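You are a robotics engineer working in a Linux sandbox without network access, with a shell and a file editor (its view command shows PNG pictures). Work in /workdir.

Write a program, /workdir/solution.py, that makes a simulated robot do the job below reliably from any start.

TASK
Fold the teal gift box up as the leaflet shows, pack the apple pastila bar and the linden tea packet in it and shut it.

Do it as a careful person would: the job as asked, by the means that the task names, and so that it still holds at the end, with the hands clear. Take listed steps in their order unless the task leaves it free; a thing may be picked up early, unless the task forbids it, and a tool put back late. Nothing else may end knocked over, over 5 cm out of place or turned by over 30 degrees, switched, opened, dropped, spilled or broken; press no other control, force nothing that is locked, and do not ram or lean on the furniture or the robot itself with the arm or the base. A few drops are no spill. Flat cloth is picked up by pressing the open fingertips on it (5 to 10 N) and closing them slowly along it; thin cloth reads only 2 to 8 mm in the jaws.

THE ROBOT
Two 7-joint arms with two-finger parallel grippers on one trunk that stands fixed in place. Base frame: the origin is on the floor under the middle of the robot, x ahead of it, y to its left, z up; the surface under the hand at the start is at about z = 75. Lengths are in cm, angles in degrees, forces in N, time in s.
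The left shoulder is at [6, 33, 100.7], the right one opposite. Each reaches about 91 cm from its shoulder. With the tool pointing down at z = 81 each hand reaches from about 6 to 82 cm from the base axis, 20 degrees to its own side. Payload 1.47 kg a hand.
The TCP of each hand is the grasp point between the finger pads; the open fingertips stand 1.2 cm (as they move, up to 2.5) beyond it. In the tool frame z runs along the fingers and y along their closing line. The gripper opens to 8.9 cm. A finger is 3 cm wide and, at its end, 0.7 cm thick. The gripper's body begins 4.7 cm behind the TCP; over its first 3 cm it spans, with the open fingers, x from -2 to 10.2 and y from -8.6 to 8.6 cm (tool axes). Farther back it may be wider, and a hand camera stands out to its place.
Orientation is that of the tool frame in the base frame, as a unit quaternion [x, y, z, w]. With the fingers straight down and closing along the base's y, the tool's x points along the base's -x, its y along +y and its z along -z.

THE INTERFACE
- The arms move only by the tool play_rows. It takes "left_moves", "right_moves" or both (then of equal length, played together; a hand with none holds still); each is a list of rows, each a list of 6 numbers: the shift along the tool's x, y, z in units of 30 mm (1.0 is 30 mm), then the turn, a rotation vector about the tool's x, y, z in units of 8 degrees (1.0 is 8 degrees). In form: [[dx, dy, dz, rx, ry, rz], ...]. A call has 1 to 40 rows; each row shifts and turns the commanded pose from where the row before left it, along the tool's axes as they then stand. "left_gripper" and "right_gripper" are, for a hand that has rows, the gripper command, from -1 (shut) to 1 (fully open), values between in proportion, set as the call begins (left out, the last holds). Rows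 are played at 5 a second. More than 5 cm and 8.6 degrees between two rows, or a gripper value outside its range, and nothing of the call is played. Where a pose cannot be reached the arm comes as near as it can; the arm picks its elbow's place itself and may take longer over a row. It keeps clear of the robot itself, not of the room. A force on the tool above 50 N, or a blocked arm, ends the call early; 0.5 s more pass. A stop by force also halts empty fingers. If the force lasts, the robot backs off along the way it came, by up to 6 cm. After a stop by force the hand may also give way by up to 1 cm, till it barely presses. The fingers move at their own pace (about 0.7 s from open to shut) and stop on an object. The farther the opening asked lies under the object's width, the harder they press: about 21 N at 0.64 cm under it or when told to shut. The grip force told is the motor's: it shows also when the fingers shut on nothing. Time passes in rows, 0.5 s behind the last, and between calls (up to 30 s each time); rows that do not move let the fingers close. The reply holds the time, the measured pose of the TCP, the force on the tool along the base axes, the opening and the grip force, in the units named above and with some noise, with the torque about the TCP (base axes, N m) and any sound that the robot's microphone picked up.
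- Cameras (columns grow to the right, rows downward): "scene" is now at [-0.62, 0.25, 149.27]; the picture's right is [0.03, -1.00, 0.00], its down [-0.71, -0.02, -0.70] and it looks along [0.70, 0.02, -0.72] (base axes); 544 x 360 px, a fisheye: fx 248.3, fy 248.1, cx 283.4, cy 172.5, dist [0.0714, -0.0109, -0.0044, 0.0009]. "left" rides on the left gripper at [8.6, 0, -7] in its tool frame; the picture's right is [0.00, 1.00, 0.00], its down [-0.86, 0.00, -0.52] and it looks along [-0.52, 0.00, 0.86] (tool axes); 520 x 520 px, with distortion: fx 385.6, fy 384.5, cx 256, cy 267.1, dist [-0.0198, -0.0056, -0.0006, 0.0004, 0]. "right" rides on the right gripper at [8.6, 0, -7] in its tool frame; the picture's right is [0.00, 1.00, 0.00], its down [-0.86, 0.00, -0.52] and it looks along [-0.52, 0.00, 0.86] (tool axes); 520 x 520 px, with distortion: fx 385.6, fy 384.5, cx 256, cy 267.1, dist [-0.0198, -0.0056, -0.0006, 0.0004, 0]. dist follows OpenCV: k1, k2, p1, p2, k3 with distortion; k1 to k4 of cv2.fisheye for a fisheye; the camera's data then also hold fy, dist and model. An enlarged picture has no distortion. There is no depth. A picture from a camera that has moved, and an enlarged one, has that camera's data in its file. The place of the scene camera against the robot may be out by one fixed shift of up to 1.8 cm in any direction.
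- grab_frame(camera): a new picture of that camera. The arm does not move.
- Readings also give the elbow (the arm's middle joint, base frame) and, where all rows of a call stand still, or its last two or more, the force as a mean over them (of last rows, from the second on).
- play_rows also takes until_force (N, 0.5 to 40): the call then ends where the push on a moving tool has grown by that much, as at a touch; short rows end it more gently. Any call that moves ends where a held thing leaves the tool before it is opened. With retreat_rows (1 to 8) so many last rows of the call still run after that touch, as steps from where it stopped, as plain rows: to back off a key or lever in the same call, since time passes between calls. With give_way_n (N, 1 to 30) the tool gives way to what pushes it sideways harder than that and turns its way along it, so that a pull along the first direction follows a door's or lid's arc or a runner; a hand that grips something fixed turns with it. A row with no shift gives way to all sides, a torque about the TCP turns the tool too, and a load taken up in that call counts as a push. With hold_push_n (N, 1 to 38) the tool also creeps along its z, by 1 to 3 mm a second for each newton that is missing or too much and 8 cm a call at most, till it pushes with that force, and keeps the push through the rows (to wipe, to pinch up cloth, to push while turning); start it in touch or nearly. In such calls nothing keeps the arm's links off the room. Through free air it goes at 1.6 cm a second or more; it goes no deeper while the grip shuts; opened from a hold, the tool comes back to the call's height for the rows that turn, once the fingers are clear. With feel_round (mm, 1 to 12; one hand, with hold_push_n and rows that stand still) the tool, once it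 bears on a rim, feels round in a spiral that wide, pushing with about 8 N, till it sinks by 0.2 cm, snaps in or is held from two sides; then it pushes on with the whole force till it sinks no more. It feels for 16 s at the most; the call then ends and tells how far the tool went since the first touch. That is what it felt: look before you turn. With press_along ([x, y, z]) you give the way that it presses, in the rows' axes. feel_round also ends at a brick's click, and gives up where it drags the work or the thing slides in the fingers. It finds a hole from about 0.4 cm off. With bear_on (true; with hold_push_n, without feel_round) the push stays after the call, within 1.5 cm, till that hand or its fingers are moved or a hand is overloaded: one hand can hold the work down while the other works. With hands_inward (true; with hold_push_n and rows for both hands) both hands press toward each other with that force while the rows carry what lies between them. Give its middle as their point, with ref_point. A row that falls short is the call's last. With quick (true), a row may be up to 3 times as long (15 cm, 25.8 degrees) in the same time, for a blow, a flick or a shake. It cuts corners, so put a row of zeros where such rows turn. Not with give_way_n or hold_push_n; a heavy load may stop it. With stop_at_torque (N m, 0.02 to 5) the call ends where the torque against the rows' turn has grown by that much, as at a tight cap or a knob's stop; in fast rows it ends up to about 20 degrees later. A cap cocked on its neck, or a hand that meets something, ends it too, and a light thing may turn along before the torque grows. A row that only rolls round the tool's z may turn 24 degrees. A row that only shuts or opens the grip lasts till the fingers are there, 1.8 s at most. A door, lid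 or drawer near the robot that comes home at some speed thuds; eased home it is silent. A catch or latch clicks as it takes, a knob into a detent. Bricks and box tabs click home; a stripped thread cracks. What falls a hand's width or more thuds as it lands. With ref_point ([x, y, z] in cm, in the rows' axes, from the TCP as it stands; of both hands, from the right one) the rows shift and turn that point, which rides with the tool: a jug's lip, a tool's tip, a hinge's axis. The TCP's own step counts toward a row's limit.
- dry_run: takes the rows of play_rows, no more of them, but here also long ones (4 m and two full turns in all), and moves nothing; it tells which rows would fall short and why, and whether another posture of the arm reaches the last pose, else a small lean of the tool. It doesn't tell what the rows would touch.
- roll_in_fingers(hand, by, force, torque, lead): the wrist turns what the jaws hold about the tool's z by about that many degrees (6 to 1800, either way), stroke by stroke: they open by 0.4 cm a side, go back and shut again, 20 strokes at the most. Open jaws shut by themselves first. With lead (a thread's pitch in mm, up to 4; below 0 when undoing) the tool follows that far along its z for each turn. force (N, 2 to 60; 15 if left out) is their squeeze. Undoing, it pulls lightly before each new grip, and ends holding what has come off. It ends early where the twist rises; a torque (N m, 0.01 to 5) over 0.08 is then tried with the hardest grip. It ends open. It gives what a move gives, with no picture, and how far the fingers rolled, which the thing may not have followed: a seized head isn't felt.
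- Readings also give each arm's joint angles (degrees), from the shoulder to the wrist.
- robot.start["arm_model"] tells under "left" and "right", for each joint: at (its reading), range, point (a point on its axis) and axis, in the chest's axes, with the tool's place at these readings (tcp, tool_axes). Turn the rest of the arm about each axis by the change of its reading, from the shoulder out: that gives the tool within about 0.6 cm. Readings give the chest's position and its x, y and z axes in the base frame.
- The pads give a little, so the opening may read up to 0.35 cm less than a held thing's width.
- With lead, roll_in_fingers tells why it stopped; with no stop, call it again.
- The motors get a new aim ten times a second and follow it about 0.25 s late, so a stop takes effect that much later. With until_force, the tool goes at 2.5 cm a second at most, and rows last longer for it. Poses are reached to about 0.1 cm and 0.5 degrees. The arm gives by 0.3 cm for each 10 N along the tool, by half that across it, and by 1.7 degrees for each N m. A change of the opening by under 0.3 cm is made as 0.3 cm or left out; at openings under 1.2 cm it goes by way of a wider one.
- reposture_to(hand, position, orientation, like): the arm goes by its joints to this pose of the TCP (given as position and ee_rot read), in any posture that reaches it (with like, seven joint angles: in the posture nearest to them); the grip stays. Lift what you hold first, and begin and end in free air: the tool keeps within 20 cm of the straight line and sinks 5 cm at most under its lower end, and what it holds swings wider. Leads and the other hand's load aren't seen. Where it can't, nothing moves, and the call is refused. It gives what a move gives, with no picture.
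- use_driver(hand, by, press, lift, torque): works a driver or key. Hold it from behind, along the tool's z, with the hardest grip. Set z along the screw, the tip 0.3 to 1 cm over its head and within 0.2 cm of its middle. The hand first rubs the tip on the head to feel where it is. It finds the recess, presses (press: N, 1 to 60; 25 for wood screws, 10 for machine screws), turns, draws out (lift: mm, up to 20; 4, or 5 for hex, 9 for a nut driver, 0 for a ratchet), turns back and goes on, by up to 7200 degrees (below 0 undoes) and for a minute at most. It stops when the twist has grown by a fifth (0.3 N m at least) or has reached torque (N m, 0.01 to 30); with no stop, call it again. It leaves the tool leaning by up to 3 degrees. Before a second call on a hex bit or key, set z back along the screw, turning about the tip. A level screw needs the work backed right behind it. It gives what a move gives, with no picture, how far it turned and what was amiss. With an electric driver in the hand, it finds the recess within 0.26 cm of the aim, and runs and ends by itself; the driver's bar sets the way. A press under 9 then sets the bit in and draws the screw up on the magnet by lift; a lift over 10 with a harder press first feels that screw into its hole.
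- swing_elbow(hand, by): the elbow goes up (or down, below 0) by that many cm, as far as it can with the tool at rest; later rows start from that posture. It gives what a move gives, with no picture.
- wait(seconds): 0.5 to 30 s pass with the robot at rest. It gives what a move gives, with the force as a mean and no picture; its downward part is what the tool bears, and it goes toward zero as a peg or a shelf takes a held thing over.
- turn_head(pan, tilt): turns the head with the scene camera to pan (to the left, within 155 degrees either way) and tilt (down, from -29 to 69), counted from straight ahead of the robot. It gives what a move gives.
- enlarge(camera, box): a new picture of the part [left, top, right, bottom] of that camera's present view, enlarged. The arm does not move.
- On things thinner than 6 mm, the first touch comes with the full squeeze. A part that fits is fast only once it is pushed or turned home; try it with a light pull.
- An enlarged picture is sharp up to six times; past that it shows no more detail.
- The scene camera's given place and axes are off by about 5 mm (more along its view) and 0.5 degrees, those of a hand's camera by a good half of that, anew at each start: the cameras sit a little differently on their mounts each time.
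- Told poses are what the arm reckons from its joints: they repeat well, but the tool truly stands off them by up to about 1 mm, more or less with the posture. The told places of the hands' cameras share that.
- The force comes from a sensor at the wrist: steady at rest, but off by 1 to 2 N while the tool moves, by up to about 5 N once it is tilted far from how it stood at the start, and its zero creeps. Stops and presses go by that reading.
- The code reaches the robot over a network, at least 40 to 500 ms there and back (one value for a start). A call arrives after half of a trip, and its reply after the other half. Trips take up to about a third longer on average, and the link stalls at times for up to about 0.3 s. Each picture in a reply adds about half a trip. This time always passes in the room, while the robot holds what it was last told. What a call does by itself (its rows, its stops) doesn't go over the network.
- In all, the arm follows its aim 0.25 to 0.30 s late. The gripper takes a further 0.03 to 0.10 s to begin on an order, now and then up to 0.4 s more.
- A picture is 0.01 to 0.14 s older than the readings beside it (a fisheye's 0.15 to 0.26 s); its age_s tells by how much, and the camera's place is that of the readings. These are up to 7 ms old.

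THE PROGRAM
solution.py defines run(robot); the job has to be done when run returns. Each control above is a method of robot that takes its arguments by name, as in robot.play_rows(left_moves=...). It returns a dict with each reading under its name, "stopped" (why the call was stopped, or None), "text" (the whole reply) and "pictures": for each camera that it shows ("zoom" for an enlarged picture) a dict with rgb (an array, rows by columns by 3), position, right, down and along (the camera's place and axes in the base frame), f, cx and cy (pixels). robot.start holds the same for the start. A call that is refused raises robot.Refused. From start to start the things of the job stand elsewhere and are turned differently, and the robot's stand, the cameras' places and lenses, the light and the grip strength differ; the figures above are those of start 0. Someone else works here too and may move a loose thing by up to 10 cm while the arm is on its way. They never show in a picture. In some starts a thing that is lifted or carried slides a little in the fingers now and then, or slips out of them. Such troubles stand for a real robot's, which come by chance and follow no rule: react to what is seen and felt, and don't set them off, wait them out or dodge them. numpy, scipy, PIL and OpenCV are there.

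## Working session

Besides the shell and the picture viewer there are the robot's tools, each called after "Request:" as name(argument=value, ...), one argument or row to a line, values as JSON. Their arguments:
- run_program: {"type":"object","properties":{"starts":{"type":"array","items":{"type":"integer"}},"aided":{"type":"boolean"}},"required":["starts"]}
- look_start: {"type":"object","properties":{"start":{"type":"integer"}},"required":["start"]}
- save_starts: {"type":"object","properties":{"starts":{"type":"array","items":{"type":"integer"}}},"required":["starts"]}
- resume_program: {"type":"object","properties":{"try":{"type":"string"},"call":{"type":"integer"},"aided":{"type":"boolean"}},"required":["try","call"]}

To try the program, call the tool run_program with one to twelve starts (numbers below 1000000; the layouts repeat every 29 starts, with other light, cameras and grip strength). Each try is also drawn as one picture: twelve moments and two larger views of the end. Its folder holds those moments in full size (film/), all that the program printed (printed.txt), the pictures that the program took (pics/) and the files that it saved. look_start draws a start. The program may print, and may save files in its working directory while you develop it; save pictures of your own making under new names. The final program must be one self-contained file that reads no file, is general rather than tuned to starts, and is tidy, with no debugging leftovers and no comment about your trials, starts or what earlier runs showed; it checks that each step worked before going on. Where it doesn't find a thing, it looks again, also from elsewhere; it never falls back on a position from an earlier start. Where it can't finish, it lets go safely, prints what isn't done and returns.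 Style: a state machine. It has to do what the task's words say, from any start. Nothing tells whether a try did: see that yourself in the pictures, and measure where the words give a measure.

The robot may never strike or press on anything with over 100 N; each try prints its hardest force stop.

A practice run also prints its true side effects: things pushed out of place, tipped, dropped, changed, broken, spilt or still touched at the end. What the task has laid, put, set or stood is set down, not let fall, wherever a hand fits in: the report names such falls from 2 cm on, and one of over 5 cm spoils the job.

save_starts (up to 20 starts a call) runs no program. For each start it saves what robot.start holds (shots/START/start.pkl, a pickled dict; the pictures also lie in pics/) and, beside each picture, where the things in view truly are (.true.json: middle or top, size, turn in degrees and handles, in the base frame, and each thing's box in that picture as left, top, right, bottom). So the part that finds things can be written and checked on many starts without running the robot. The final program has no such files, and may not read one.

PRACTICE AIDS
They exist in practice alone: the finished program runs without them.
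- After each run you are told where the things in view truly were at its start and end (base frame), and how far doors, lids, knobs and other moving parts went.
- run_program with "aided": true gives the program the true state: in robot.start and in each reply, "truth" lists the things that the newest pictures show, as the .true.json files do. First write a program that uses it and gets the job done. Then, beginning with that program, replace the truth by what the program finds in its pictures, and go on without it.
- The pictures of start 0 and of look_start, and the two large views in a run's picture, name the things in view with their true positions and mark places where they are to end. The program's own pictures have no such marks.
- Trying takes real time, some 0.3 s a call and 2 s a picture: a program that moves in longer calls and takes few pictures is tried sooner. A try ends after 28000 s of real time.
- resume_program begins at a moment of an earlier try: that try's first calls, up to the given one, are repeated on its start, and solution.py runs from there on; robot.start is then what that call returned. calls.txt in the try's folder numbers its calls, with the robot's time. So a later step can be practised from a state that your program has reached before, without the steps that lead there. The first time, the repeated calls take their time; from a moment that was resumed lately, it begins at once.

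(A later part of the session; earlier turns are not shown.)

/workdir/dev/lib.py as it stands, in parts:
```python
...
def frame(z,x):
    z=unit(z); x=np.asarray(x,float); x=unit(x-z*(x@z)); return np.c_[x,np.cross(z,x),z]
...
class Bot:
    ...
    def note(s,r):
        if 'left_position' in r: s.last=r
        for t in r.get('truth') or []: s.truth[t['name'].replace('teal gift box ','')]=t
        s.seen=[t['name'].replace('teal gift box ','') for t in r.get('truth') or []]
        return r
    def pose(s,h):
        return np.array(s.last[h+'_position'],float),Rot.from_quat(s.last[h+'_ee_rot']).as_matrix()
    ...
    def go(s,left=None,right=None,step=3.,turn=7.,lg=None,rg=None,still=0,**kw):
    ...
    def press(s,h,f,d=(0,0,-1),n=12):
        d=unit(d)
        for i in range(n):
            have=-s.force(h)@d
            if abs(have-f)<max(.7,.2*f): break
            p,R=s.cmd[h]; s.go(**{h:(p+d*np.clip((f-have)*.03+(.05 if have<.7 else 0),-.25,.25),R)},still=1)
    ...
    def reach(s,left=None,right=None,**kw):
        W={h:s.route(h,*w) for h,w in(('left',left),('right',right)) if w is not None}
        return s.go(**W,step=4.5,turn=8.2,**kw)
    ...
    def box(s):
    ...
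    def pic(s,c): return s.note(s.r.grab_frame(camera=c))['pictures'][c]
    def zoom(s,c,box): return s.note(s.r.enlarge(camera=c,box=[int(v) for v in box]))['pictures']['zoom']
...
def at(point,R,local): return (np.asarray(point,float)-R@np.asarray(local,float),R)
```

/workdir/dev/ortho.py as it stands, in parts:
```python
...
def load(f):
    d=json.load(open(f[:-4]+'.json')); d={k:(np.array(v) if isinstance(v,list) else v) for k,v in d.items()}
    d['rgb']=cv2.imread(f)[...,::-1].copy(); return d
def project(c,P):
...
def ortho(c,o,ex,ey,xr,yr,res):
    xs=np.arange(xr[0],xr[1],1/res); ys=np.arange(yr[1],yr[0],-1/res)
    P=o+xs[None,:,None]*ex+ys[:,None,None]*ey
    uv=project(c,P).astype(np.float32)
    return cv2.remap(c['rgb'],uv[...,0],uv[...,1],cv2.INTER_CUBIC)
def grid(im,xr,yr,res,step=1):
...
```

```bash
cd /workdir; cat > dev/top.py <<'E'
import sys,cv2,numpy as np
sys.path.insert(0,'/workdir/dev')
from ortho import *
ims=[]
for f in sys.argv[1:]:
    c=load(f)
    im=ortho(c,np.array([0,0,75.]),np.array([0,-1,0.]),np.array([1,0,0.]),(-60,60),(15,105),5)
    ims.append(grid(im,(-60,60),(15,105),5,5))
while len(ims)%2 and len(ims)>1: ims.append(ims[0]*0)
im=ims[0] if len(ims)==1 else np.vstack([np.hstack(ims[i:i+2]) for i in range(0,len(ims),2)])
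cv2.imwrite('pics/m.png',im[...,::-1])
E
python3 dev/top.py shots/{5,6,9,19}/pics/000_scene.png
```

```text
(no output)
```

View /workdir/pics/m.png

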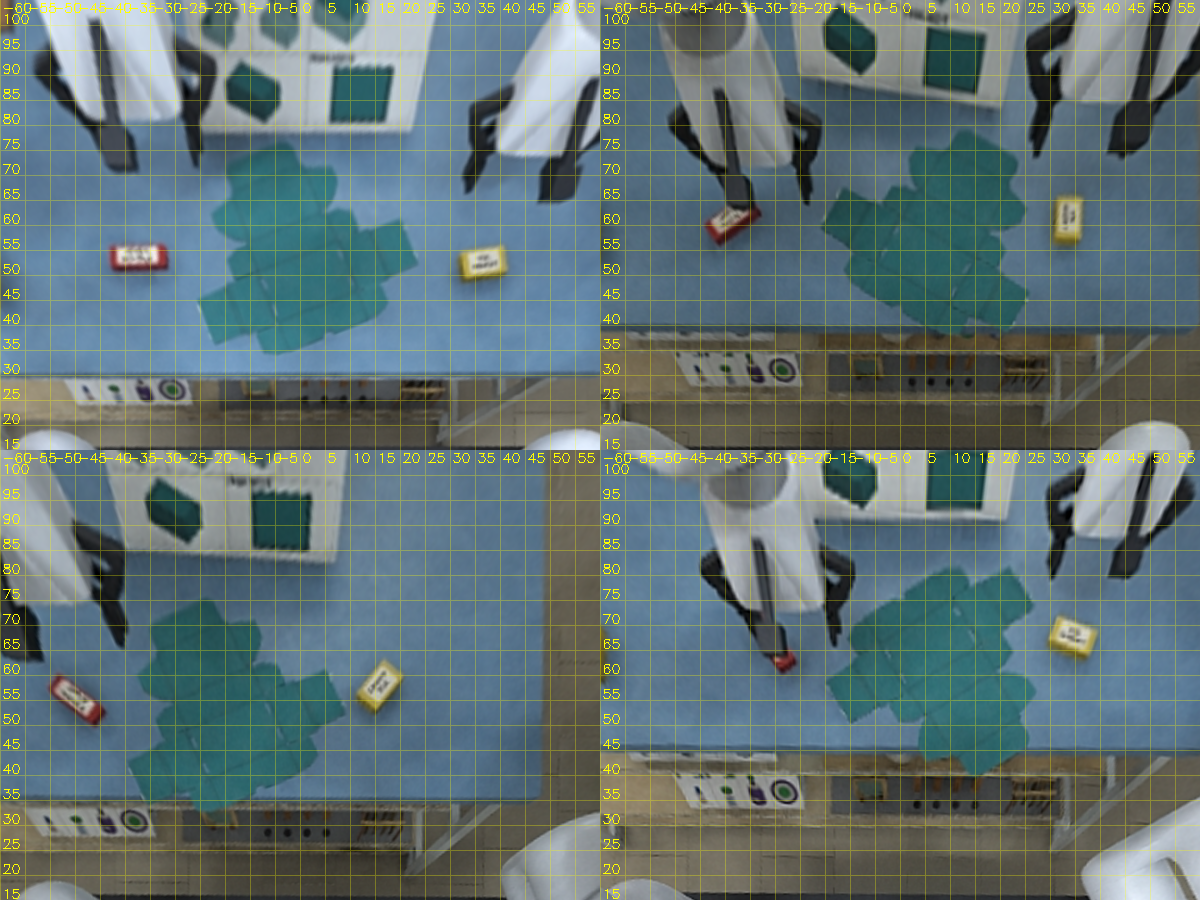

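```bash
cd /workdir; cat >> dev/lib.py <<'E'
from ortho import project
def watch(b,P,r=25):
    if not hasattr(b,'scene'): b.scene=b.r.start['pictures']['scene'] if 'scene' in b.r.start.get('pictures',{}) else b.pic('scene')
    c={k:(np.array(v) if isinstance(v,(list,tuple)) else v) for k,v in b.scene.items()}
    u,v=project(c,P); return b.zoom('scene',[max(u-r,0),max(v-r,0),min(u+r,543),min(v+r,359)])
Bot.watch=watch
E
cat > solution.py <<'E'
import sys,os
sys.path.insert(0,'/workdir/dev')
from lib import *
def run(robot):
    b=Bot(robot); c,B=b.box(); W=lambda *p:c+B@np.array(p,float)
    T=[0,0,2.42]
    def RR(a): t=np.radians(a); return B@frame([0,-np.sin(t),-np.cos(t)],[1,0,0])
    RL=B@frame([0,np.sin(.6),-np.cos(.6)],[-1,0,0])
    b.reach(left=at(W(2,15.5,12),RL,T),right=at(W(4,33,12),RR(50),T),lg=-1,rg=-1)
    b.go(left=at(W(2,15.5,.8),RL,T),right=at(W(4,33,-3),RR(50),T),step=2)
    b.go(right=at(W(4,26,-3),RR(50),T),step=2); b.press('left',12)
    b.watch(W(3,23,2),30); print(b.seen)
    def st(t):
        f=B.T@np.array(b.last.get('right_mean force',b.last['right_ft_force']))
        print(t,f[1:].round(1),b.truth['tuck flap']['now'],b.truth['lid']['now'],end=' | ')
    def P(a):
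        t=np.radians(a); return at(W(4,22.15+4.5*np.cos(t),4.5*np.sin(t)),RR(np.interp(a,[40,130],[50,5])),T)
    def arc(a0,a1): b.go(right=[P(a) for a in np.linspace(a0,a1,int(abs(a1-a0)/6)+2)[1:]],step=.6,still=3)
    a=-40
    for t,back in ((-10,None),(0,None),(10,-40),(25,None),(40,-30),(60,None),(75,0),(90,None),(105,30),(120,None),(135,50)):
        arc(a,t); a=t; st(t)
        if back is not None:
            arc(a,back); a=back; st('rel'); print()
    b.note(robot.wait(seconds=20)); st('20s'); b.watch(W(3,23,2),30)
E
```

```text
(no output)
```

Request:
run_program(
  starts=[19],
  aided=true,
)

```text
start 19: the program crashed; ended at 6 s after 1 calls; force stops 0; side effects: none; picture: runs/021_start19/film.png
truly, at the start (base frame, cm): teal gift box middle [66.4, -5.1, 75.1], turned 122.0 degrees; apple pastila bar middle [65.7, 26.4, 75.9], turned 37.0 degrees; teal gift box inside top [66.1, -5.4, 75.3], turned 122.0 degrees; linden tea packet middle [67.0, -33.4, 75.9], turned 69.0 degrees; teal gift box left lid wing middle [57.5, -22.7, 75.1], turned to 0.0 degrees (shut 90.0, open 0.0); teal gift box left back ear middle [65.2, -18.8, 75.1], turned to 0.0 degrees (shut 90.0, open 0.0); teal gift box lid middle [52.1, -14.2, 75.1], turned to -0.0 degrees (shut 90.0, open 0.0); teal gift box tuck flap middle [45.4, -18.5, 75.1], turned to -0.0 degrees (shut 90.0, open 0.0); teal gift box back wall middle [59.2, -9.7, 75.1], turned to -0.0 degrees (shut 90.0, open 0.0); teal gift box right inner wall middle [56.3, 10.8, 75.1], turned to 0.0 degrees (shut 90.0, open 0.0); teal gift box right wall top middle [58.1, 7.9, 75.1], turned to 0.0 degrees (shut 90.0, open 0.0); teal gift box left outer wall middle [72.9, -15.3, 75.1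], turned to -0.0 degrees (shut 90.0, open 0.0); teal gift box left wall top middle [74.7, -18.2, 75.1], turned to 0.0 degrees (shut 90.0, open 0.0); teal gift box right back ear middle [53.5, -0.5, 75.1], turned to 0.0 degrees (shut 90.0, open 0.0); teal gift box left inner wall middle [76.6, -21.1, 75.1], turned to 0.0 degrees (shut 90.0, open 0.0); teal gift box right outer wall middle [60.0, 5.0, 75.1], turned to -0.0 degrees (shut 90.0, open 0.0)
truly, at the end (base frame, cm): teal gift box middle [66.4, -5.1, 75.1], turned 122.0 degrees; apple pastila bar middle [65.7, 26.4, 75.9], turned 37.0 degrees; teal gift box inside top [66.1, -5.4, 75.3], turned 122.0 degrees; linden tea packet middle [67.0, -33.4, 75.9], turned 69.0 degrees; teal gift box tuck flap middle [45.4, -18.5, 75.1], turned to -0.0 degrees (shut 90.0, open 0.0); teal gift box right back ear middle [53.5, -0.5, 75.1], turned to 0.0 degrees (shut 90.0, open 0.0); teal gift box right lid wing middle [46.7, -5.8, 75.1], turned to 0.0 degrees (shut 90.0, open 0.0); teal gift box lid middle [52.1, -14.2, 75.1], turned to -0.0 degrees (shut 90.0, open 0.0); teal gift box right outer wall middle [60.0, 5.0, 75.1], turned to -0.0 degrees (shut 90.0, open 0.0); teal gift box right wall top middle [58.1, 7.9, 75.1], turned to 0.0 degrees (shut 90.0, open 0.0); teal gift box right inner wall middle [56.3, 10.8, 75.1], turned to 0.0 degrees (shut 90.0, open 0.0); teal gift box back wall middle [59.2, -9.7, 75.1], turned to -0.0 degrees (shut 90.0, open 0.0); teal gift box left lid wing middle [57.5, -22.7, 75.1], turned to 0.0 degrees (shut 90.0, open 0.0); teal gift box right front ear middle [67.7, 8.5, 75.1], turned to -0.0 degrees (shut 90.0, open 0.0); teal gift box left back ear middle [65.2, -18.8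, 75.1], turned to 0.0 degrees (shut 90.0, open 0.0); teal gift box front wall middle [73.6, -0.6, 75.1], turned to 0.0 degrees (shut 90.0, open 0.0)
truly, parts that move: teal gift box left lid wing turns from 90 (shut) to 0 (open) degrees: 0 at the start, 0 to 0 on the way, 0 at the end; teal gift box left back ear turns from 90 (shut) to 0 (open) degrees: 0 at the start, 0 to 0 on the way, 0 at the end; teal gift box lid turns from 90 (shut) to 0 (open) degrees: -0 at the start, -0 to -0 on the way, -0 at the end; teal gift box tuck flap turns from 90 (shut) to 0 (open) degrees: -0 at the start, -0 to -0 on the way, -0 at the end; teal gift box back wall turns from 90 (shut) to 0 (open) degrees: -0 at the start, -0 to -0 on the way, -0 at the end; teal gift box right inner wall turns from 90 (shut) to 0 (open) degrees: 0 at the start, 0 to 0 on the way, 0 at the end; teal gift box right wall top turns from 90 (shut) to 0 (open) degrees: 0 at the start, 0 to 0 on the way, 0 at the end; teal gift box left outer wall turns from 90 (shut) to 0 (open) degrees: -0 at the start, -0 to -0 on the way, -0 at the end
  ! left err [-4.14 11.03  5.82] ["right hand out of reach, approached as far as the arm can: row 10 (row 10: the arm would meet the robot's body; short by 1.9 cm and 6.0 degrees)"]
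SHORT t 5.8 | l [49.3   0.   94.82] F [0.2 0.1 0.3] w 0.0 g 22.8 | r [ 38.5  -21.32  90.41] F [ 0.1  0.1 -0.1] w 0.0 g 19.8
[ 39.5  22.1 -11.2  91.5  21.3  77.2 -89.6]
Traceback (most recent call last):
  File "solution.py", line 9, in run
    b.reach(left=at(W(2,15.5,12),RL,T),right=at(W(4,33,12),RR(50),T),lg=-1,rg=-1)
    ~~~~~~~^^^^^^^^^^^^^^^^^^^^^^^^^^^^^^^^^^^^^^^^^^^^^^^^^^^^^^^^^^^^^^^^^^^^^^
  File "/workdir/dev/lib.py", line 86, in reach
    return s.go(**W,step=4.5,turn=8.2,**kw)
           ~~~~^^^^^^^^^^^^^^^^^^^^^^^^^^^^
  File "/workdir/dev/lib.py", line 58, in go
    if not r['stopped'] and e>1 and 'hold_push_n' not in kw and 'give_way_n' not in kw: s.show('SHORT'); print(s.q(h)); raise RuntimeError('short')
                                                                                                                        ^^^^^^^^^^^^^^^^^^^^^^^^^^^
RuntimeError: short
```

```bash
cd /workdir; sed -i 's/W(4,33,12),RR(50)/W(4,30,6),RR(30)/; s/W(4,33,-3),RR(50)/W(4,30,-3),RR(30)/; s/W(4,26,-3),RR(50)/W(4,27,-3),RR(30)/; s/\[40,130\],\[50,5\]/[0,40,130],[32,40,5]/' solution.py; sed -i 's/W(2,15.5,12)/W(2,15.5,6)/' solution.py; grep -n "RR(" solution.py
```

```text
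7:    def RR(a): t=np.radians(a); return B@frame([0,-np.sin(t),-np.cos(t)],[1,0,0])
9:    b.reach(left=at(W(2,15.5,6),RL,T),right=at(W(4,30,6),RR(30),T),lg=-1,rg=-1)
10:    b.go(left=at(W(2,15.5,.8),RL,T),right=at(W(4,30,-3),RR(30),T),step=2)
11:    b.go(right=at(W(4,27,-3),RR(30),T),step=2); b.press('left',12)
17:        t=np.radians(a); return at(W(4,22.15+4.5*np.cos(t),4.5*np.sin(t)),RR(np.interp(a,[0,40,130],[32,40,5])),T)
```

Request:
run_program(
  starts=[19],
  aided=true,
)

```text
start 19: the program ran to its end; ended at 85 s after 26 calls; force stops 0; side effects: gift lid is still touched; picture: runs/022_start19/film.png
truly, at the start (base frame, cm): teal gift box middle [66.4, -5.1, 75.1], turned 122.0 degrees; apple pastila bar middle [65.7, 26.4, 75.9], turned 37.0 degrees; teal gift box inside top [66.1, -5.4, 75.3], turned 122.0 degrees; linden tea packet middle [67.0, -33.4, 75.9], turned 69.0 degrees; teal gift box left lid wing middle [57.5, -22.7, 75.1], turned to 0.0 degrees (shut 90.0, open 0.0); teal gift box left back ear middle [65.2, -18.8, 75.1], turned to 0.0 degrees (shut 90.0, open 0.0); teal gift box lid middle [52.1, -14.2, 75.1], turned to -0.0 degrees (shut 90.0, open 0.0); teal gift box tuck flap middle [45.4, -18.5, 75.1], turned to -0.0 degrees (shut 90.0, open 0.0); teal gift box back wall middle [59.2, -9.7, 75.1], turned to -0.0 degrees (shut 90.0, open 0.0); teal gift box right inner wall middle [56.3, 10.8, 75.1], turned to 0.0 degrees (shut 90.0, open 0.0); teal gift box right wall top middle [58.1, 7.9, 75.1], turned to 0.0 degrees (shut 90.0, open 0.0); teal gift box left outer wall middle [72.9, -15.3, 75.1], turned to -0.0 degrees (shut 90.0, open 0.0); teal gift box left wall top middle [74.7, -18.2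, 75.1], turned to 0.0 degrees (shut 90.0, open 0.0); teal gift box right back ear middle [53.5, -0.5, 75.1], turned to 0.0 degrees (shut 90.0, open 0.0); teal gift box left inner wall middle [76.6, -21.1, 75.1], turned to 0.0 degrees (shut 90.0, open 0.0); teal gift box right outer wall middle [60.0, 5.0, 75.1], turned to -0.0 degrees (shut 90.0, open 0.0)
truly, at the end (base frame, cm): teal gift box middle [68.1, -5.0, 75.2], turned 120.0 degrees; apple pastila bar middle [65.7, 26.4, 75.9], turned 37.0 degrees; teal gift box inside top [67.7, -5.2, 75.3], turned 120.0 degrees; linden tea packet middle [67.0, -33.4, 75.9], turned 69.0 degrees; teal gift box lid middle [53.4, -13.5, 75.1], turned to 0.0 degrees (shut 90.0, open 0.0); teal gift box tuck flap middle [46.5, -17.6, 75.5], turned to 7.5 degrees (shut 90.0, open 0.0); teal gift box back wall middle [60.7, -9.3, 75.1], turned to -0.0 degrees (shut 90.0, open 0.0); teal gift box right lid wing middle [48.4, -4.9, 75.2], turned to 0.8 degrees (shut 90.0, open 0.0); teal gift box right back ear middle [55.3, 0.2, 75.2], turned to 0.9 degrees (shut 90.0, open 0.0); teal gift box left lid wing middle [58.5, -22.2, 75.2], turned to 0.0 degrees (shut 90.0, open 0.0); teal gift box left back ear middle [66.3, -18.6, 75.2], turned to 0.0 degrees (shut 90.0, open 0.0); teal gift box right outer wall middle [62.0, 5.4, 75.2], turned to 0.6 degrees (shut 90.0, open 0.0); teal gift box right wall top middle [60.3, 8.4, 75.2], turned to 0.0 degrees (shut 90.0, open 0.0); teal gift box left outer wall middle [74.1, -15.3, 75.2], turned to 0.1 degrees (shut 90.0, open 0.0); teal gift box right inner wall middle [58.5, 11.3, 75.3], turned to 0.0 degrees (shut 90.0, open 0.0); teal gift box left wall top middle [75.9, -18.4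, 75.2], turned to -0.1 degrees (shut 90.0, open 0.0)
truly, parts that move: teal gift box left lid wing turns from 90 (shut) to 0 (open) degrees: 0 at the start, 0 to 0 on the way, 0 at the end; teal gift box left back ear turns from 90 (shut) to 0 (open) degrees: 0 at the start, 0 to 0 on the way, 0 at the end; teal gift box lid turns from 90 (shut) to 0 (open) degrees: -0 at the start, -0 to 2.7 on the way, 0 at the end; teal gift box tuck flap turns from 90 (shut) to 0 (open) degrees: -0 at the start, -0 to 17.2 on the way, 7.5 at the end; teal gift box back wall turns from 90 (shut) to 0 (open) degrees: -0 at the start, -0 to -0 on the way, -0 at the end; teal gift box right inner wall turns from 90 (shut) to 0 (open) degrees: 0 at the start, 0 to 0 on the way, 0 at the end; teal gift box right wall top turns from 90 (shut) to 0 (open) degrees: 0 at the start, 0 to 0 on the way, 0 at the end; teal gift box left outer wall turns from 90 (shut) to 0 (open) degrees: -0 at the start, -0 to 0.1 on the way, 0.1 at the end
['teal gift box', 'apple pastila bar', 'inside', 'linden tea packet', 'lid', 'tuck flap', 'back wall', 'right lid wing', 'right back ear', 'left lid wing', 'left back ear', 'right outer wall', 'right wall top', 'left outer wall', 'right inner wall', 'left wall top']
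-10 [ 2.4 -2.6] 11.5 0.9 | 0 [ 2.4 -2.7] 13.3 1.9 | 10 [ 1.7 -3. ] 17.2 2.7 | rel [ 3.9 -0.2] 5.5 0.0 | 
25 [ 0.5 -0.2] 5.6 0.0 | 40 [-0.3 -0. ] 5.6 0.0 | rel [-0.2 -0.3] 5.7 0.0 | 
60 [-0.2 -0.3] 7.5 0.0 | 75 [ 0.2 -0.4] 7.5 0.0 | rel [-0.  -0.1] 4.8 0.0 | 
90 [ 0.  -0.1] 7.5 0.0 | 105 [-0.1 -0.1] 7.5 0.0 | rel [-0.1 -0.3] 7.5 0.0 | 
120 [-0.2  0.1] 7.5 0.0 | 135 [2.8 2. ] 7.5 0.0 | rel [-0.3  0.1] 7.5 0.0 | 
20s [-0.1 -0. ] 7.5 0.0 |
```

View /workdir/runs/022_start19/film.png

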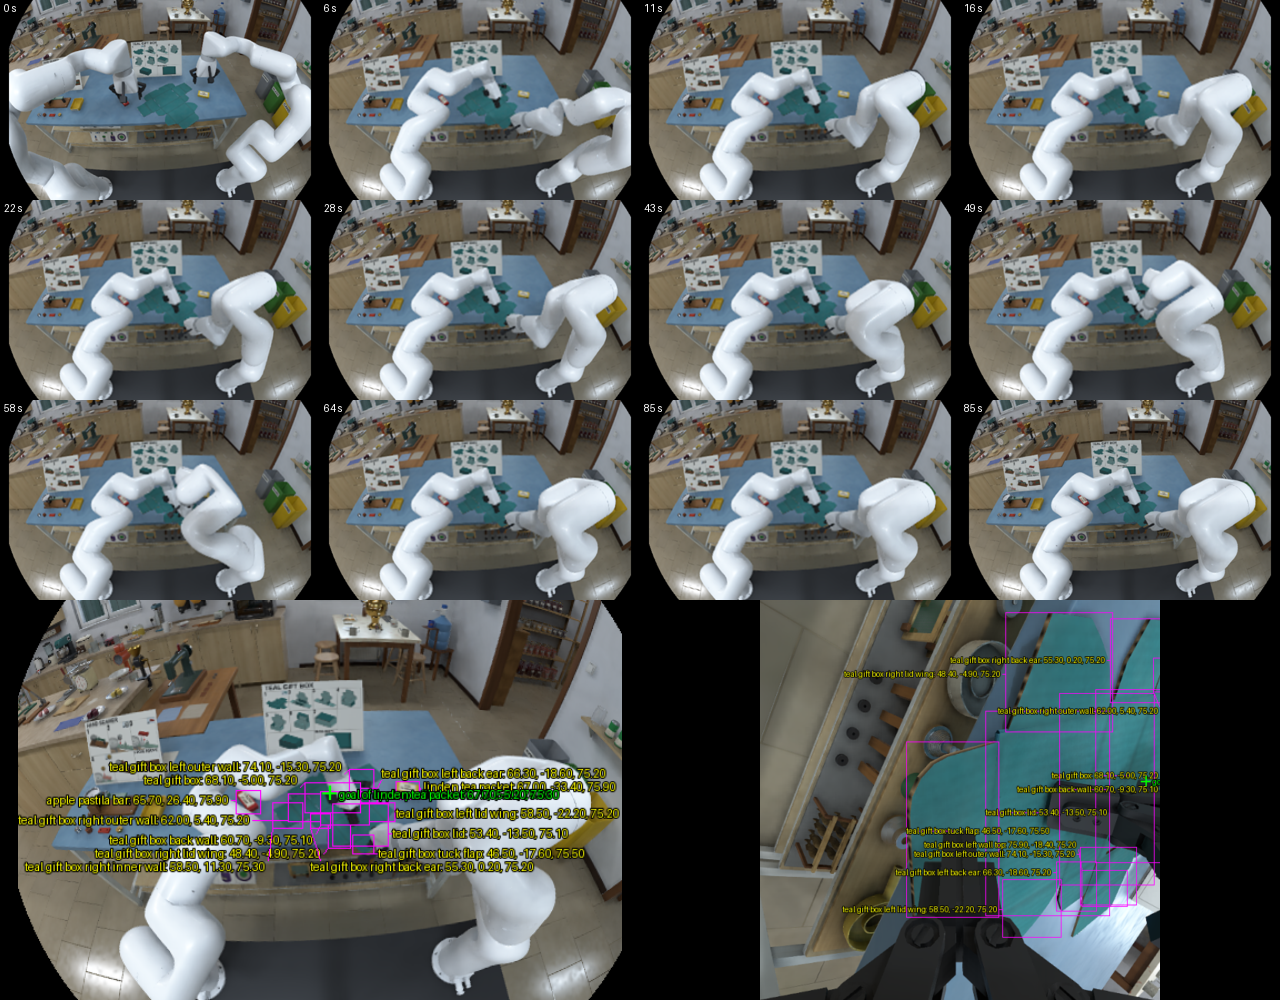

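```bash
cd /workdir; cat runs/022_start19/calls.txt | head -14
```

```text
1 5.8 s play_rows
2 7.5 s play_rows
3 8.7 s play_rows
4 9.8 s play_rows
5 10.8 s play_rows
6 11.9 s play_rows
7 13.0 s play_rows
8 13.1 s enlarge
9 15.9 s play_rows
10 17.6 s play_rows
11 19.2 s play_rows
12 22.4 s play_rows
13 25.9 s play_rows
14 27.7 s play_rows
```

```bash
cd /workdir; cat > solution.py <<'E'
import sys,os
sys.path.insert(0,'/workdir/dev')
from lib import *
def run(robot):
    b=Bot(robot); b.pic('scene'); c,B=b.box(); W=lambda *p:c+B@np.array(p,float)
    T=[0,0,2.42]
    def RR(a): t=np.radians(a); return B@frame([0,-np.sin(t),-np.cos(t)],[1,0,0])
    b.press('left',18)
    b.watch(W(3,23,2),30)
    def st(t):
        f=B.T@np.array(b.last.get('right_mean force',b.last['right_ft_force']))
        print(t,f[1:].round(1),b.truth['tuck flap']['now'],b.truth['lid']['now'],end=' | ')
    def P(a):
        t=np.radians(a); return at(W(4,22.15+4*np.cos(t),4*np.sin(t)),RR(np.interp(a,[-20,20,60,130],[35,48,40,5])),T)
    def arc(a0,a1): b.go(right=[P(a) for a in np.linspace(a0,a1,int(abs(a1-a0)/6)+2)[1:]],step=.6,still=3)
    a=-40
    for t,back in ((0,None),(15,None),(30,None),(45,10),(60,None),(75,30),(90,None),(105,55),(120,None),(135,75),(135,75),(150,80)):
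        arc(a,t); a=t; st(t)
        if back is not None:
            arc(a,back); a=back; st('rel'); print()
    b.note(robot.wait(seconds=20)); st('20s'); b.watch(W(3,23,2),30)
E
```

```text
(no output)
```

Request:
resume_program(
  try="runs/022_start19",
  call=7,
  aided=true,
)

```text
start 19: the program ran to its end; ended at 90 s after 26 calls; force stops 0; side effects: gift lid is still touched; gift flap is still touched; picture: runs/023_start19/film.png
truly, at the start (base frame, cm): teal gift box middle [66.4, -5.1, 75.1], turned 122.0 degrees; apple pastila bar middle [65.7, 26.4, 75.9], turned 37.0 degrees; teal gift box inside top [66.1, -5.4, 75.3], turned 122.0 degrees; linden tea packet middle [67.0, -33.4, 75.9], turned 69.0 degrees; teal gift box left lid wing middle [57.5, -22.7, 75.1], turned to 0.0 degrees (shut 90.0, open 0.0); teal gift box left back ear middle [65.2, -18.8, 75.1], turned to 0.0 degrees (shut 90.0, open 0.0); teal gift box lid middle [52.1, -14.2, 75.1], turned to -0.0 degrees (shut 90.0, open 0.0); teal gift box tuck flap middle [45.4, -18.5, 75.1], turned to -0.0 degrees (shut 90.0, open 0.0); teal gift box back wall middle [59.2, -9.7, 75.1], turned to -0.0 degrees (shut 90.0, open 0.0); teal gift box right inner wall middle [56.3, 10.8, 75.1], turned to 0.0 degrees (shut 90.0, open 0.0); teal gift box right wall top middle [58.1, 7.9, 75.1], turned to 0.0 degrees (shut 90.0, open 0.0); teal gift box left outer wall middle [72.9, -15.3, 75.1], turned to -0.0 degrees (shut 90.0, open 0.0); teal gift box left wall top middle [74.7, -18.2, 75.1], turned to 0.0 degrees (shut 90.0, open 0.0); teal gift box right back ear middle [53.5, -0.5, 75.1], turned to 0.0 degrees (shut 90.0, open 0.0); teal gift box left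 inner wall middle [76.6, -21.1, 75.1], turned to 0.0 degrees (shut 90.0, open 0.0); teal gift box right outer wall middle [60.0, 5.0, 75.1], turned to -0.0 degrees (shut 90.0, open 0.0)
truly, at the end (base frame, cm): teal gift box middle [68.0, -5.0, 75.2], turned 121.0 degrees; apple pastila bar middle [65.7, 26.4, 75.9], turned 37.0 degrees; teal gift box inside top [67.6, -5.2, 75.3], turned 121.0 degrees; linden tea packet middle [67.0, -33.4, 75.9], turned 69.0 degrees; teal gift box lid middle [53.4, -13.7, 75.1], turned to 0.0 degrees (shut 90.0, open 0.0); teal gift box tuck flap middle [48.6, -16.5, 77.9], turned to 82.9 degrees (shut 90.0, open 0.0); teal gift box back wall middle [60.6, -9.4, 75.1], turned to -0.0 degrees (shut 90.0, open 0.0); teal gift box right lid wing middle [48.3, -5.1, 75.2], turned to 0.1 degrees (shut 90.0, open 0.0); teal gift box right back ear middle [55.2, 0.0, 75.2], turned to 0.1 degrees (shut 90.0, open 0.0); teal gift box left lid wing middle [58.5, -22.3, 75.2], turned to 0.0 degrees (shut 90.0, open 0.0); teal gift box left back ear middle [66.3, -18.7, 75.2], turned to 0.0 degrees (shut 90.0, open 0.0); teal gift box right outer wall middle [61.9, 5.3, 75.2], turned to 0.0 degrees (shut 90.0, open 0.0); teal gift box right wall top middle [60.1, 8.3, 75.2], turned to -0.0 degrees (shut 90.0, open 0.0); teal gift box left outer wall middle [74.1, -15.4, 75.2], turned to 0.0 degrees (shut 90.0, open 0.0); teal gift box right inner wall middle [58.3, 11.2, 75.2], turned to -0.0 degrees (shut 90.0, open 0.0); teal gift box left wall top middle [75.9, -18.4, 75.2], turned to -0.0 degrees (shut 90.0, open 0.0)
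truly, parts that move: teal gift box left lid wing turns from 90 (shut) to 0 (open) degrees: 0 at the start, 0 to 0 on the way, 0 at the end; teal gift box left back ear turns from 90 (shut) to 0 (open) degrees: 0 at the start, 0 to 0 on the way, 0 at the end; teal gift box lid turns from 90 (shut) to 0 (open) degrees: -0 at the start, -0 to 0.1 on the way, 0 at the end; teal gift box tuck flap turns from 90 (shut) to 0 (open) degrees: -0 at the start, -0 to 141.1 on the way, 82.9 at the end; teal gift box back wall turns from 90 (shut) to 0 (open) degrees: -0 at the start, -0 to -0 on the way, -0 at the end; teal gift box right inner wall turns from 90 (shut) to 0 (open) degrees: 0 at the start, 0 to 0 on the way, -0 at the end; teal gift box right wall top turns from 90 (shut) to 0 (open) degrees: 0 at the start, 0 to 0 on the way, -0 at the end; teal gift box left outer wall turns from 90 (shut) to 0 (open) degrees: -0 at the start, -0 to -0 on the way, 0 at the end
0 [ 2.3 -2.8] 23.8 0.0 | 15 [ 0.9 -3.6] 31.3 0.0 | 30 [ 0.7 -3.7] 41.4 0.0 | 45 [ 1.4 -3.5] 52.7 0.0 | rel [-0.1 -0.9] 29.4 0.0 | 
60 [ 2.  -3.3] 64.8 0.0 | 75 [ 2.1 -2.2] 78.4 0.0 | rel [0.3 0.1] 41.4 0.0 | 
90 [ 2.5 -0.6] 91.5 0.0 | 105 [2.  1.9] 106.1 0.0 | rel [ 0.1 -0.2] 61.4 0.0 | 
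120 [1.4 2.6] 120.5 0.0 | 135 [6.  5.4] 131.9 0.0 | rel [0.1 0.1] 78.4 0.0 | 
135 [6.5 5.1] 131.9 0.0 | rel [-0.2 -0. ] 78.7 0.0 | 
150 [17.3 16.6] 141.1 0.0 | rel [-0.3 -0.1] 83.0 0.0 | 
20s [0.1 0. ] 82.9 0.0 |
```

```bash
cd /workdir; cat > solution.py <<'E'
import sys,os
sys.path.insert(0,'/workdir/dev')
from lib import *
def run(robot):
    b=Bot(robot); b.pic('scene'); c,B=b.box(); W=lambda *p:c+B@np.array(p,float)
    T=[0,0,2.42]
    def RR(a): t=np.radians(a); return B@frame([0,-np.sin(t),-np.cos(t)],[1,0,0])
    b.press('left',18)
    b.watch(W(3,23,2),30)
    def st(t):
        f=np.array(b.last.get('right_mean force',b.last['right_ft_force'])); k=b.truth['tuck flap']
        M=(np.array(b.last['right_moment'])+np.cross((b.pose('right')[0]-k['pivot'])/100,f))@B[:,0]
        print(f"{t}:{k['now']:.0f},{-M*100:.1f}",end=' ')
    def P(a):
        t=np.radians(a); return at(W(4,22.15+4*np.cos(t),4*np.sin(t)),RR(np.interp(a,[-20,20,60,130],[35,48,40,5])),T)
    def arc(a0,a1): b.go(right=[P(a) for a in np.linspace(a0,a1,int(abs(a1-a0)/6)+2)[1:]],step=.6,still=3)
    a=-40
    for seq in ((0,15,30,45,35,25,15,5),(15,30,45,60,75,90,80,70,60,50,40,30,20,10),(30,50,70,90,100,110,120,125,130,120,100,80,60,50,40,30,20,10)):
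        for t in seq:
            arc(a,t); a=t; st(t)
            if t==0: c,B=b.box()
        print()
    b.note(robot.wait(seconds=20)); st('20s'); b.watch(W(3,23,2),30)
E
```

```text
(no output)
```

Request:
resume_program(
  try="runs/022_start19",
  call=7,
  aided=true,
)

```text
start 19: the program ran to its end; ended at 112 s after 48 calls; force stops 0; side effects: gift lid is still touched; picture: runs/024_start19/film.png
truly, at the start (base frame, cm): teal gift box middle [66.4, -5.1, 75.1], turned 122.0 degrees; apple pastila bar middle [65.7, 26.4, 75.9], turned 37.0 degrees; teal gift box inside top [66.1, -5.4, 75.3], turned 122.0 degrees; linden tea packet middle [67.0, -33.4, 75.9], turned 69.0 degrees; teal gift box left lid wing middle [57.5, -22.7, 75.1], turned to 0.0 degrees (shut 90.0, open 0.0); teal gift box left back ear middle [65.2, -18.8, 75.1], turned to 0.0 degrees (shut 90.0, open 0.0); teal gift box lid middle [52.1, -14.2, 75.1], turned to -0.0 degrees (shut 90.0, open 0.0); teal gift box tuck flap middle [45.4, -18.5, 75.1], turned to -0.0 degrees (shut 90.0, open 0.0); teal gift box back wall middle [59.2, -9.7, 75.1], turned to -0.0 degrees (shut 90.0, open 0.0); teal gift box right inner wall middle [56.3, 10.8, 75.1], turned to 0.0 degrees (shut 90.0, open 0.0); teal gift box right wall top middle [58.1, 7.9, 75.1], turned to 0.0 degrees (shut 90.0, open 0.0); teal gift box left outer wall middle [72.9, -15.3, 75.1], turned to -0.0 degrees (shut 90.0, open 0.0); teal gift box left wall top middle [74.7, -18.2, 75.1], turned to 0.0 degrees (shut 90.0, open 0.0); teal gift box right back ear middle [53.5, -0.5, 75.1], turned to 0.0 degrees (shut 90.0, open 0.0); teal gift box left inner wall middle [76.6, -21.1,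 75.1], turned to 0.0 degrees (shut 90.0, open 0.0); teal gift box right outer wall middle [60.0, 5.0, 75.1], turned to -0.0 degrees (shut 90.0, open 0.0)
truly, at the end (base frame, cm): teal gift box middle [67.9, -5.1, 75.2], turned 121.0 degrees; apple pastila bar middle [65.7, 26.4, 75.9], turned 37.0 degrees; teal gift box inside top [67.6, -5.3, 75.3], turned 121.0 degrees; linden tea packet middle [67.0, -33.4, 75.9], turned 69.0 degrees; teal gift box lid middle [53.4, -13.7, 75.1], turned to 0.0 degrees (shut 90.0, open 0.0); teal gift box tuck flap middle [48.3, -16.7, 77.9], turned to 75.5 degrees (shut 90.0, open 0.0); teal gift box back wall middle [60.6, -9.4, 75.1], turned to -0.0 degrees (shut 90.0, open 0.0); teal gift box right lid wing middle [48.2, -5.1, 75.2], turned to 0.1 degrees (shut 90.0, open 0.0); teal gift box right back ear middle [55.1, 0.0, 75.2], turned to 0.1 degrees (shut 90.0, open 0.0); teal gift box left lid wing middle [58.5, -22.3, 75.2], turned to 0.0 degrees (shut 90.0, open 0.0); teal gift box left back ear middle [66.3, -18.7, 75.2], turned to 0.0 degrees (shut 90.0, open 0.0); teal gift box right outer wall middle [61.8, 5.3, 75.2], turned to 0.0 degrees (shut 90.0, open 0.0); teal gift box left outer wall middle [74.1, -15.4, 75.2], turned to -0.0 degrees (shut 90.0, open 0.0); teal gift box right inner wall middle [58.2, 11.2, 75.2], turned to -0.0 degrees (shut 90.0, open 0.0); teal gift box front wall middle [75.2, -0.7, 75.2], turned to 0.0 degrees (shut 90.0, open 0.0); teal gift box right front ear middle [69.6, 8.6, 75.2], turned to 0.0 degrees (shut 90.0, open 0.0)
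truly, parts that move: teal gift box left lid wing turns from 90 (shut) to 0 (open) degrees: 0 at the start, 0 to 0 on the way, 0 at the end; teal gift box left back ear turns from 90 (shut) to 0 (open) degrees: 0 at the start, 0 to 0 on the way, 0 at the end; teal gift box lid turns from 90 (shut) to 0 (open) degrees: -0 at the start, -0 to 0.2 on the way, 0 at the end; teal gift box tuck flap turns from 90 (shut) to 0 (open) degrees: -0 at the start, -0 to 132.1 on the way, 75.5 at the end; teal gift box back wall turns from 90 (shut) to 0 (open) degrees: -0 at the start, -0 to -0 on the way, -0 at the end; teal gift box right inner wall turns from 90 (shut) to 0 (open) degrees: 0 at the start, 0 to 0 on the way, -0 at the end; teal gift box right wall top turns from 90 (shut) to 0 (open) degrees: 0 at the start, 0 to 0 on the way, 0 at the end; teal gift box left outer wall turns from 90 (shut) to 0 (open) degrees: -0 at the start, -0 to -0 on the way, -0 at the end
0:24,12.4 15:37,22.0 30:47,18.9 45:61,20.2 35:52,8.5 25:44,6.6 15:38,7.1 5:34,-0.0 
15:37,4.2 30:48,7.4 45:61,15.5 60:73,13.1 75:87,9.4 90:101,13.1 80:92,4.5 70:83,4.8 60:74,0.4 50:65,-5.6 40:57,-3.7 30:52,-1.5 20:52,-6.8 10:52,-4.0 
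30:52,2.9 50:65,-3.7 70:83,3.2 90:101,7.7 100:110,6.3 110:119,11.9 120:128,10.5 125:132,32.9 130:132,184.3 120:128,-2.4 100:110,-1.2 80:92,-6.7 60:76,-12.1 50:76,-4.5 40:76,-5.5 30:76,-2.0 20:76,-2.4 10:76,1.0 
20s:76,3.7
```

```bash
cd /workdir; tail -4 runs/024_start19/calls.txt; cat > solution.py <<'E'
import sys,os
sys.path.insert(0,'/workdir/dev')
from lib import *
def run(robot):
    b=Bot(robot); b.pic('scene'); c,B=b.box(); W=lambda *p:c+B@np.array(p,float)
    T=[0,0,2.42]
    def RR(a): t=np.radians(a); return B@frame([0,-np.sin(t),-np.cos(t)],[1,0,0])
    RL=B@frame([0,np.sin(.5),-np.cos(.5)],[-1,0,0])
    b.go(left=[at(W(2,13,3),RL,T),at(W(2,7,3),RL,T),at(W(2,7,.6),RL,T)],step=1.5);b.press('left',12)
    b.watch(W(3,23,2),30)
    def st(t):
        f=B.T@np.array(b.last.get('right_mean force',b.last['right_ft_force'])); k=b.truth['tuck flap']
        print(f"{t}:{k['now']:.0f},{np.linalg.norm(f):.1f}",end=' ')
    def P(a):
        t=np.radians(a); return at(W(2,22.15+4*np.cos(t),.15+4*np.sin(t)),RR(np.interp(a,[-20,20,60,130,170],[35,48,40,20,10])),T)
    def arc(a0,a1): b.go(right=[P(a) for a in np.linspace(a0,a1,int(abs(a1-a0)/6)+2)[1:]],step=.6,still=3)
    a=10
    for seq in ((90,110,130,40),(130,0,40),(135,140,40),(145,150,40),(155,160,40),(165,168,40),(168,0,40)):
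        for t in seq:
            if t==0: b.note(robot.wait(seconds=20)); st('w'); continue
            arc(a,t); a=t; st(t)
        print()
    b.note(robot.wait(seconds=30)); st('30s'); b.watch(W(3,23,2),30)
E
```

```text
52 89.2 s play_rows
53 90.9 s play_rows
54 111.5 s wait
55 111.6 s enlarge
```

Request:
resume_program(
  try="runs/024_start19",
  call=55,
  aided=true,
)

```text
start 19: the program crashed; ended at 114 s after 2 calls; force stops 0; side effects: none; picture: runs/025_start19/film.png
truly, at the start (base frame, cm): teal gift box middle [66.4, -5.1, 75.1], turned 122.0 degrees; apple pastila bar middle [65.7, 26.4, 75.9], turned 37.0 degrees; teal gift box inside top [66.1, -5.4, 75.3], turned 122.0 degrees; linden tea packet middle [67.0, -33.4, 75.9], turned 69.0 degrees; teal gift box left lid wing middle [57.5, -22.7, 75.1], turned to 0.0 degrees (shut 90.0, open 0.0); teal gift box left back ear middle [65.2, -18.8, 75.1], turned to 0.0 degrees (shut 90.0, open 0.0); teal gift box lid middle [52.1, -14.2, 75.1], turned to -0.0 degrees (shut 90.0, open 0.0); teal gift box tuck flap middle [45.4, -18.5, 75.1], turned to -0.0 degrees (shut 90.0, open 0.0); teal gift box back wall middle [59.2, -9.7, 75.1], turned to -0.0 degrees (shut 90.0, open 0.0); teal gift box right inner wall middle [56.3, 10.8, 75.1], turned to 0.0 degrees (shut 90.0, open 0.0); teal gift box right wall top middle [58.1, 7.9, 75.1], turned to 0.0 degrees (shut 90.0, open 0.0); teal gift box left outer wall middle [72.9, -15.3, 75.1], turned to -0.0 degrees (shut 90.0, open 0.0); teal gift box left wall top middle [74.7, -18.2, 75.1], turned to 0.0 degrees (shut 90.0, open 0.0); teal gift box right back ear middle [53.5, -0.5, 75.1], turned to 0.0 degrees (shut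 90.0, open 0.0); teal gift box left inner wall middle [76.6, -21.1, 75.1], turned to 0.0 degrees (shut 90.0, open 0.0); teal gift box right outer wall middle [60.0, 5.0, 75.1], turned to -0.0 degrees (shut 90.0, open 0.0)
truly, at the end (base frame, cm): teal gift box middle [68.1, -4.9, 75.2], turned 120.0 degrees; linden tea packet middle [67.0, -33.4, 75.9], turned 69.0 degrees; teal gift box back wall middle [60.7, -9.3, 75.2], turned to -0.0 degrees (shut 90.0, open 0.0); teal gift box tuck flap middle [48.4, -16.5, 77.9], turned to 75.4 degrees (shut 90.0, open 0.0); teal gift box lid middle [53.5, -13.5, 75.2], turned to -0.0 degrees (shut 90.0, open 0.0); teal gift box right back ear middle [55.4, 0.2, 75.2], turned to 0.1 degrees (shut 90.0, open 0.0); teal gift box right lid wing middle [48.4, -4.9, 75.2], turned to 0.1 degrees (shut 90.0, open 0.0); teal gift box left back ear middle [66.4, -18.6, 75.2], turned to 0.0 degrees (shut 90.0, open 0.0); teal gift box right outer wall middle [62.0, 5.4, 75.2], turned to 0.0 degrees (shut 90.0, open 0.0); teal gift box left lid wing middle [58.6, -22.2, 75.2], turned to 0.0 degrees (shut 90.0, open 0.0); teal gift box left outer wall middle [74.2, -15.3, 75.2], turned to 0.0 degrees (shut 90.0, open 0.0); teal gift box front wall middle [75.5, -0.6, 75.2], turned to 0.0 degrees (shut 90.0, open 0.0); teal gift box right inner wall middle [58.5, 11.4, 75.2], turned to 0.0 degrees (shut 90.0, open 0.0); teal gift box right front ear middle [69.9, 8.7, 75.2], turned to 0.0 degrees (shut 90.0, open 0.0); teal gift box left front ear middle [80.9, -10.0, 75.2], turned to 0.0 degrees (shut 90.0, open 0.0); teal gift box left inner wall middle [77.7, -21.2, 75.2], turned to -0.0 degrees (shut 90.0, open 0.0)
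truly, parts that move: teal gift box left lid wing turns from 90 (shut) to 0 (open) degrees: 0 at the start, 0 to 0 on the way, 0 at the end; teal gift box left back ear turns from 90 (shut) to 0 (open) degrees: 0 at the start, 0 to 0 on the way, 0 at the end; teal gift box lid turns from 90 (shut) to 0 (open) degrees: -0 at the start, -0 to 0.2 on the way, -0 at the end; teal gift box tuck flap turns from 90 (shut) to 0 (open) degrees: -0 at the start, -0 to 132.1 on the way, 75.4 at the end; teal gift box back wall turns from 90 (shut) to 0 (open) degrees: -0 at the start, -0 to -0 on the way, -0 at the end; teal gift box right inner wall turns from 90 (shut) to 0 (open) degrees: 0 at the start, 0 to 0 on the way, 0 at the end; teal gift box right wall top turns from 90 (shut) to 0 (open) degrees: 0 at the start, 0 to 0 on the way, 0 at the end; teal gift box left outer wall turns from 90 (shut) to 0 (open) degrees: -0 at the start, -0 to -0 on the way, 0 at the end
  ! left err [-3.22 -1.52  1.21] ['left hand out of reach, approached as far as the arm can: row 6 (row 6: the arm is stretched; short by 1.6 cm and 0.0 degrees)']
SHORT t 114.0 | l [58.66 -7.85 78.93] F [ 0.1 -0.1 -0.4] w 0.0 g 23.1 | r [ 41.95 -15.77  77.3 ] F [-0.1  0.2  0.1] w 0.0 g 23.0
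[ 30.3  78.   -7.5  23.3  31.5  95.4 -33.4]
Traceback (most recent call last):
  File "solution.py", line 9, in run
    b.go(left=[at(W(2,13,3),RL,T),at(W(2,7,3),RL,T),at(W(2,7,.6),RL,T)],step=1.5);b.press('left',12)
    ~~~~^^^^^^^^^^^^^^^^^^^^^^^^^^^^^^^^^^^^^^^^^^^^^^^^^^^^^^^^^^^^^^^^^^^^^^^^^
  File "/workdir/dev/lib.py", line 58, in go
    if not r['stopped'] and e>1 and 'hold_push_n' not in kw and 'give_way_n' not in kw: s.show('SHORT'); print(s.q(h)); raise RuntimeError('short')
                                                                                                                        ^^^^^^^^^^^^^^^^^^^^^^^^^^^
RuntimeError: short
```

```bash
cd /workdir; sed -i 's/RL=B@frame(\[0,np.sin(.5),-np.cos(.5)\],\[-1,0,0\])/RL=B@frame([-.45,.1,-1],[-1,0,0])/; s/at(W(2,13,3),RL,T),at(W(2,7,3),RL,T),at(W(2,7,.6),RL,T)/at(W(4,13,3),RL,T),at(W(7,7,3),RL,T),at(W(7,7,.6),RL,T)/' solution.py; grep -n "RL" solution.py
```

```text
8:    RL=B@frame([-.45,.1,-1],[-1,0,0])
9:    b.go(left=[at(W(4,13,3),RL,T),at(W(7,7,3),RL,T),at(W(7,7,.6),RL,T)],step=1.5);b.press('left',12)
```

Request:
resume_program(
  try="runs/024_start19",
  call=55,
  aided=true,
)

```text
start 19: the program ran to its end; ended at 271 s after 30 calls; force stops 0; side effects: gift back is still touched; picture: runs/026_start19/film.png
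truly, at the start (base frame, cm): teal gift box middle [66.4, -5.1, 75.1], turned 122.0 degrees; apple pastila bar middle [65.7, 26.4, 75.9], turned 37.0 degrees; teal gift box inside top [66.1, -5.4, 75.3], turned 122.0 degrees; linden tea packet middle [67.0, -33.4, 75.9], turned 69.0 degrees; teal gift box left lid wing middle [57.5, -22.7, 75.1], turned to 0.0 degrees (shut 90.0, open 0.0); teal gift box left back ear middle [65.2, -18.8, 75.1], turned to 0.0 degrees (shut 90.0, open 0.0); teal gift box lid middle [52.1, -14.2, 75.1], turned to -0.0 degrees (shut 90.0, open 0.0); teal gift box tuck flap middle [45.4, -18.5, 75.1], turned to -0.0 degrees (shut 90.0, open 0.0); teal gift box back wall middle [59.2, -9.7, 75.1], turned to -0.0 degrees (shut 90.0, open 0.0); teal gift box right inner wall middle [56.3, 10.8, 75.1], turned to 0.0 degrees (shut 90.0, open 0.0); teal gift box right wall top middle [58.1, 7.9, 75.1], turned to 0.0 degrees (shut 90.0, open 0.0); teal gift box left outer wall middle [72.9, -15.3, 75.1], turned to -0.0 degrees (shut 90.0, open 0.0); teal gift box left wall top middle [74.7, -18.2, 75.1], turned to 0.0 degrees (shut 90.0, open 0.0); teal gift box right back ear middle [53.5, -0.5, 75.1], turned to 0.0 degrees (shut 90.0, open 0.0); teal gift box left inner wall middle [76.6, -21.1, 75.1], turned to 0.0 degrees (shut 90.0, open 0.0); teal gift box right outer wall middle [60.0, 5.0, 75.1], turned to -0.0 degrees (shut 90.0, open 0.0)
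truly, at the end (base frame, cm): teal gift box middle [68.8, -4.0, 75.2], turned 120.0 degrees; apple pastila bar middle [65.7, 26.4, 75.9], turned 37.0 degrees; teal gift box inside top [68.5, -4.2, 75.3], turned 120.0 degrees; linden tea packet middle [67.0, -33.4, 75.9], turned 69.0 degrees; teal gift box right back ear middle [56.1, 1.1, 75.2], turned to 0.1 degrees (shut 90.0, open 0.0); teal gift box tuck flap middle [50.0, -15.0, 77.9], turned to 98.1 degrees (shut 90.0, open 0.0); teal gift box back wall middle [61.4, -8.3, 75.1], turned to -0.0 degrees (shut 90.0, open 0.0); teal gift box right lid wing middle [49.1, -3.9, 75.2], turned to 0.1 degrees (shut 90.0, open 0.0); teal gift box right outer wall middle [62.8, 6.3, 75.2], turned to 0.0 degrees (shut 90.0, open 0.0); teal gift box lid middle [54.2, -12.6, 75.2], turned to 0.1 degrees (shut 90.0, open 0.0); teal gift box right inner wall middle [59.3, 12.3, 75.2], turned to -0.0 degrees (shut 90.0, open 0.0); teal gift box left lid wing middle [59.2, -21.2, 75.2], turned to 0.0 degrees (shut 90.0, open 0.0); teal gift box left back ear middle [67.0, -17.7, 75.2], turned to 0.0 degrees (shut 90.0, open 0.0); teal gift box front wall middle [76.2, 0.3, 75.2], turned to -0.0 degrees (shut 90.0, open 0.0); teal gift box left outer wall middle [74.9, -14.4, 75.2], turned to -0.0 degrees (shut 90.0, open 0.0); teal gift box left wall top middle [76.6, -17.4, 75.2], turned to 0.0 degrees (shut 90.0, open 0.0)
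truly, parts that move: teal gift box left lid wing turns from 90 (shut) to 0 (open) degrees: 0 at the start, 0 to 0 on the way, 0 at the end; teal gift box left back ear turns from 90 (shut) to 0 (open) degrees: 0 at the start, 0 to 0 on the way, 0 at the end; teal gift box lid turns from 90 (shut) to 0 (open) degrees: -0 at the start, -0 to 0.8 on the way, 0.1 at the end; teal gift box tuck flap turns from 90 (shut) to 0 (open) degrees: -0 at the start, -0 to 163.5 on the way, 98.1 at the end; teal gift box back wall turns from 90 (shut) to 0 (open) degrees: -0 at the start, -0 to -0 on the way, -0 at the end; teal gift box right inner wall turns from 90 (shut) to 0 (open) degrees: 0 at the start, 0 to 0 on the way, -0 at the end; teal gift box right wall top turns from 90 (shut) to 0 (open) degrees: 0 at the start, 0 to 0 on the way, 0 at the end; teal gift box left outer wall turns from 90 (shut) to 0 (open) degrees: -0 at the start, -0 to -0 on the way, -0 at the end
90:86,0.7 110:103,1.5 130:121,2.5 40:76,0.3 
130:121,2.2 w:121,1.6 40:76,0.4 
135:126,2.7 140:132,2.9 40:76,0.5 
145:136,2.8 150:142,3.1 40:82,0.3 
155:149,3.4 160:153,3.4 40:88,0.5 
165:160,3.0 168:164,3.2 40:94,0.5 
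168:163,2.6 w:163,2.5 40:98,0.5 
30s:98,0.6
```

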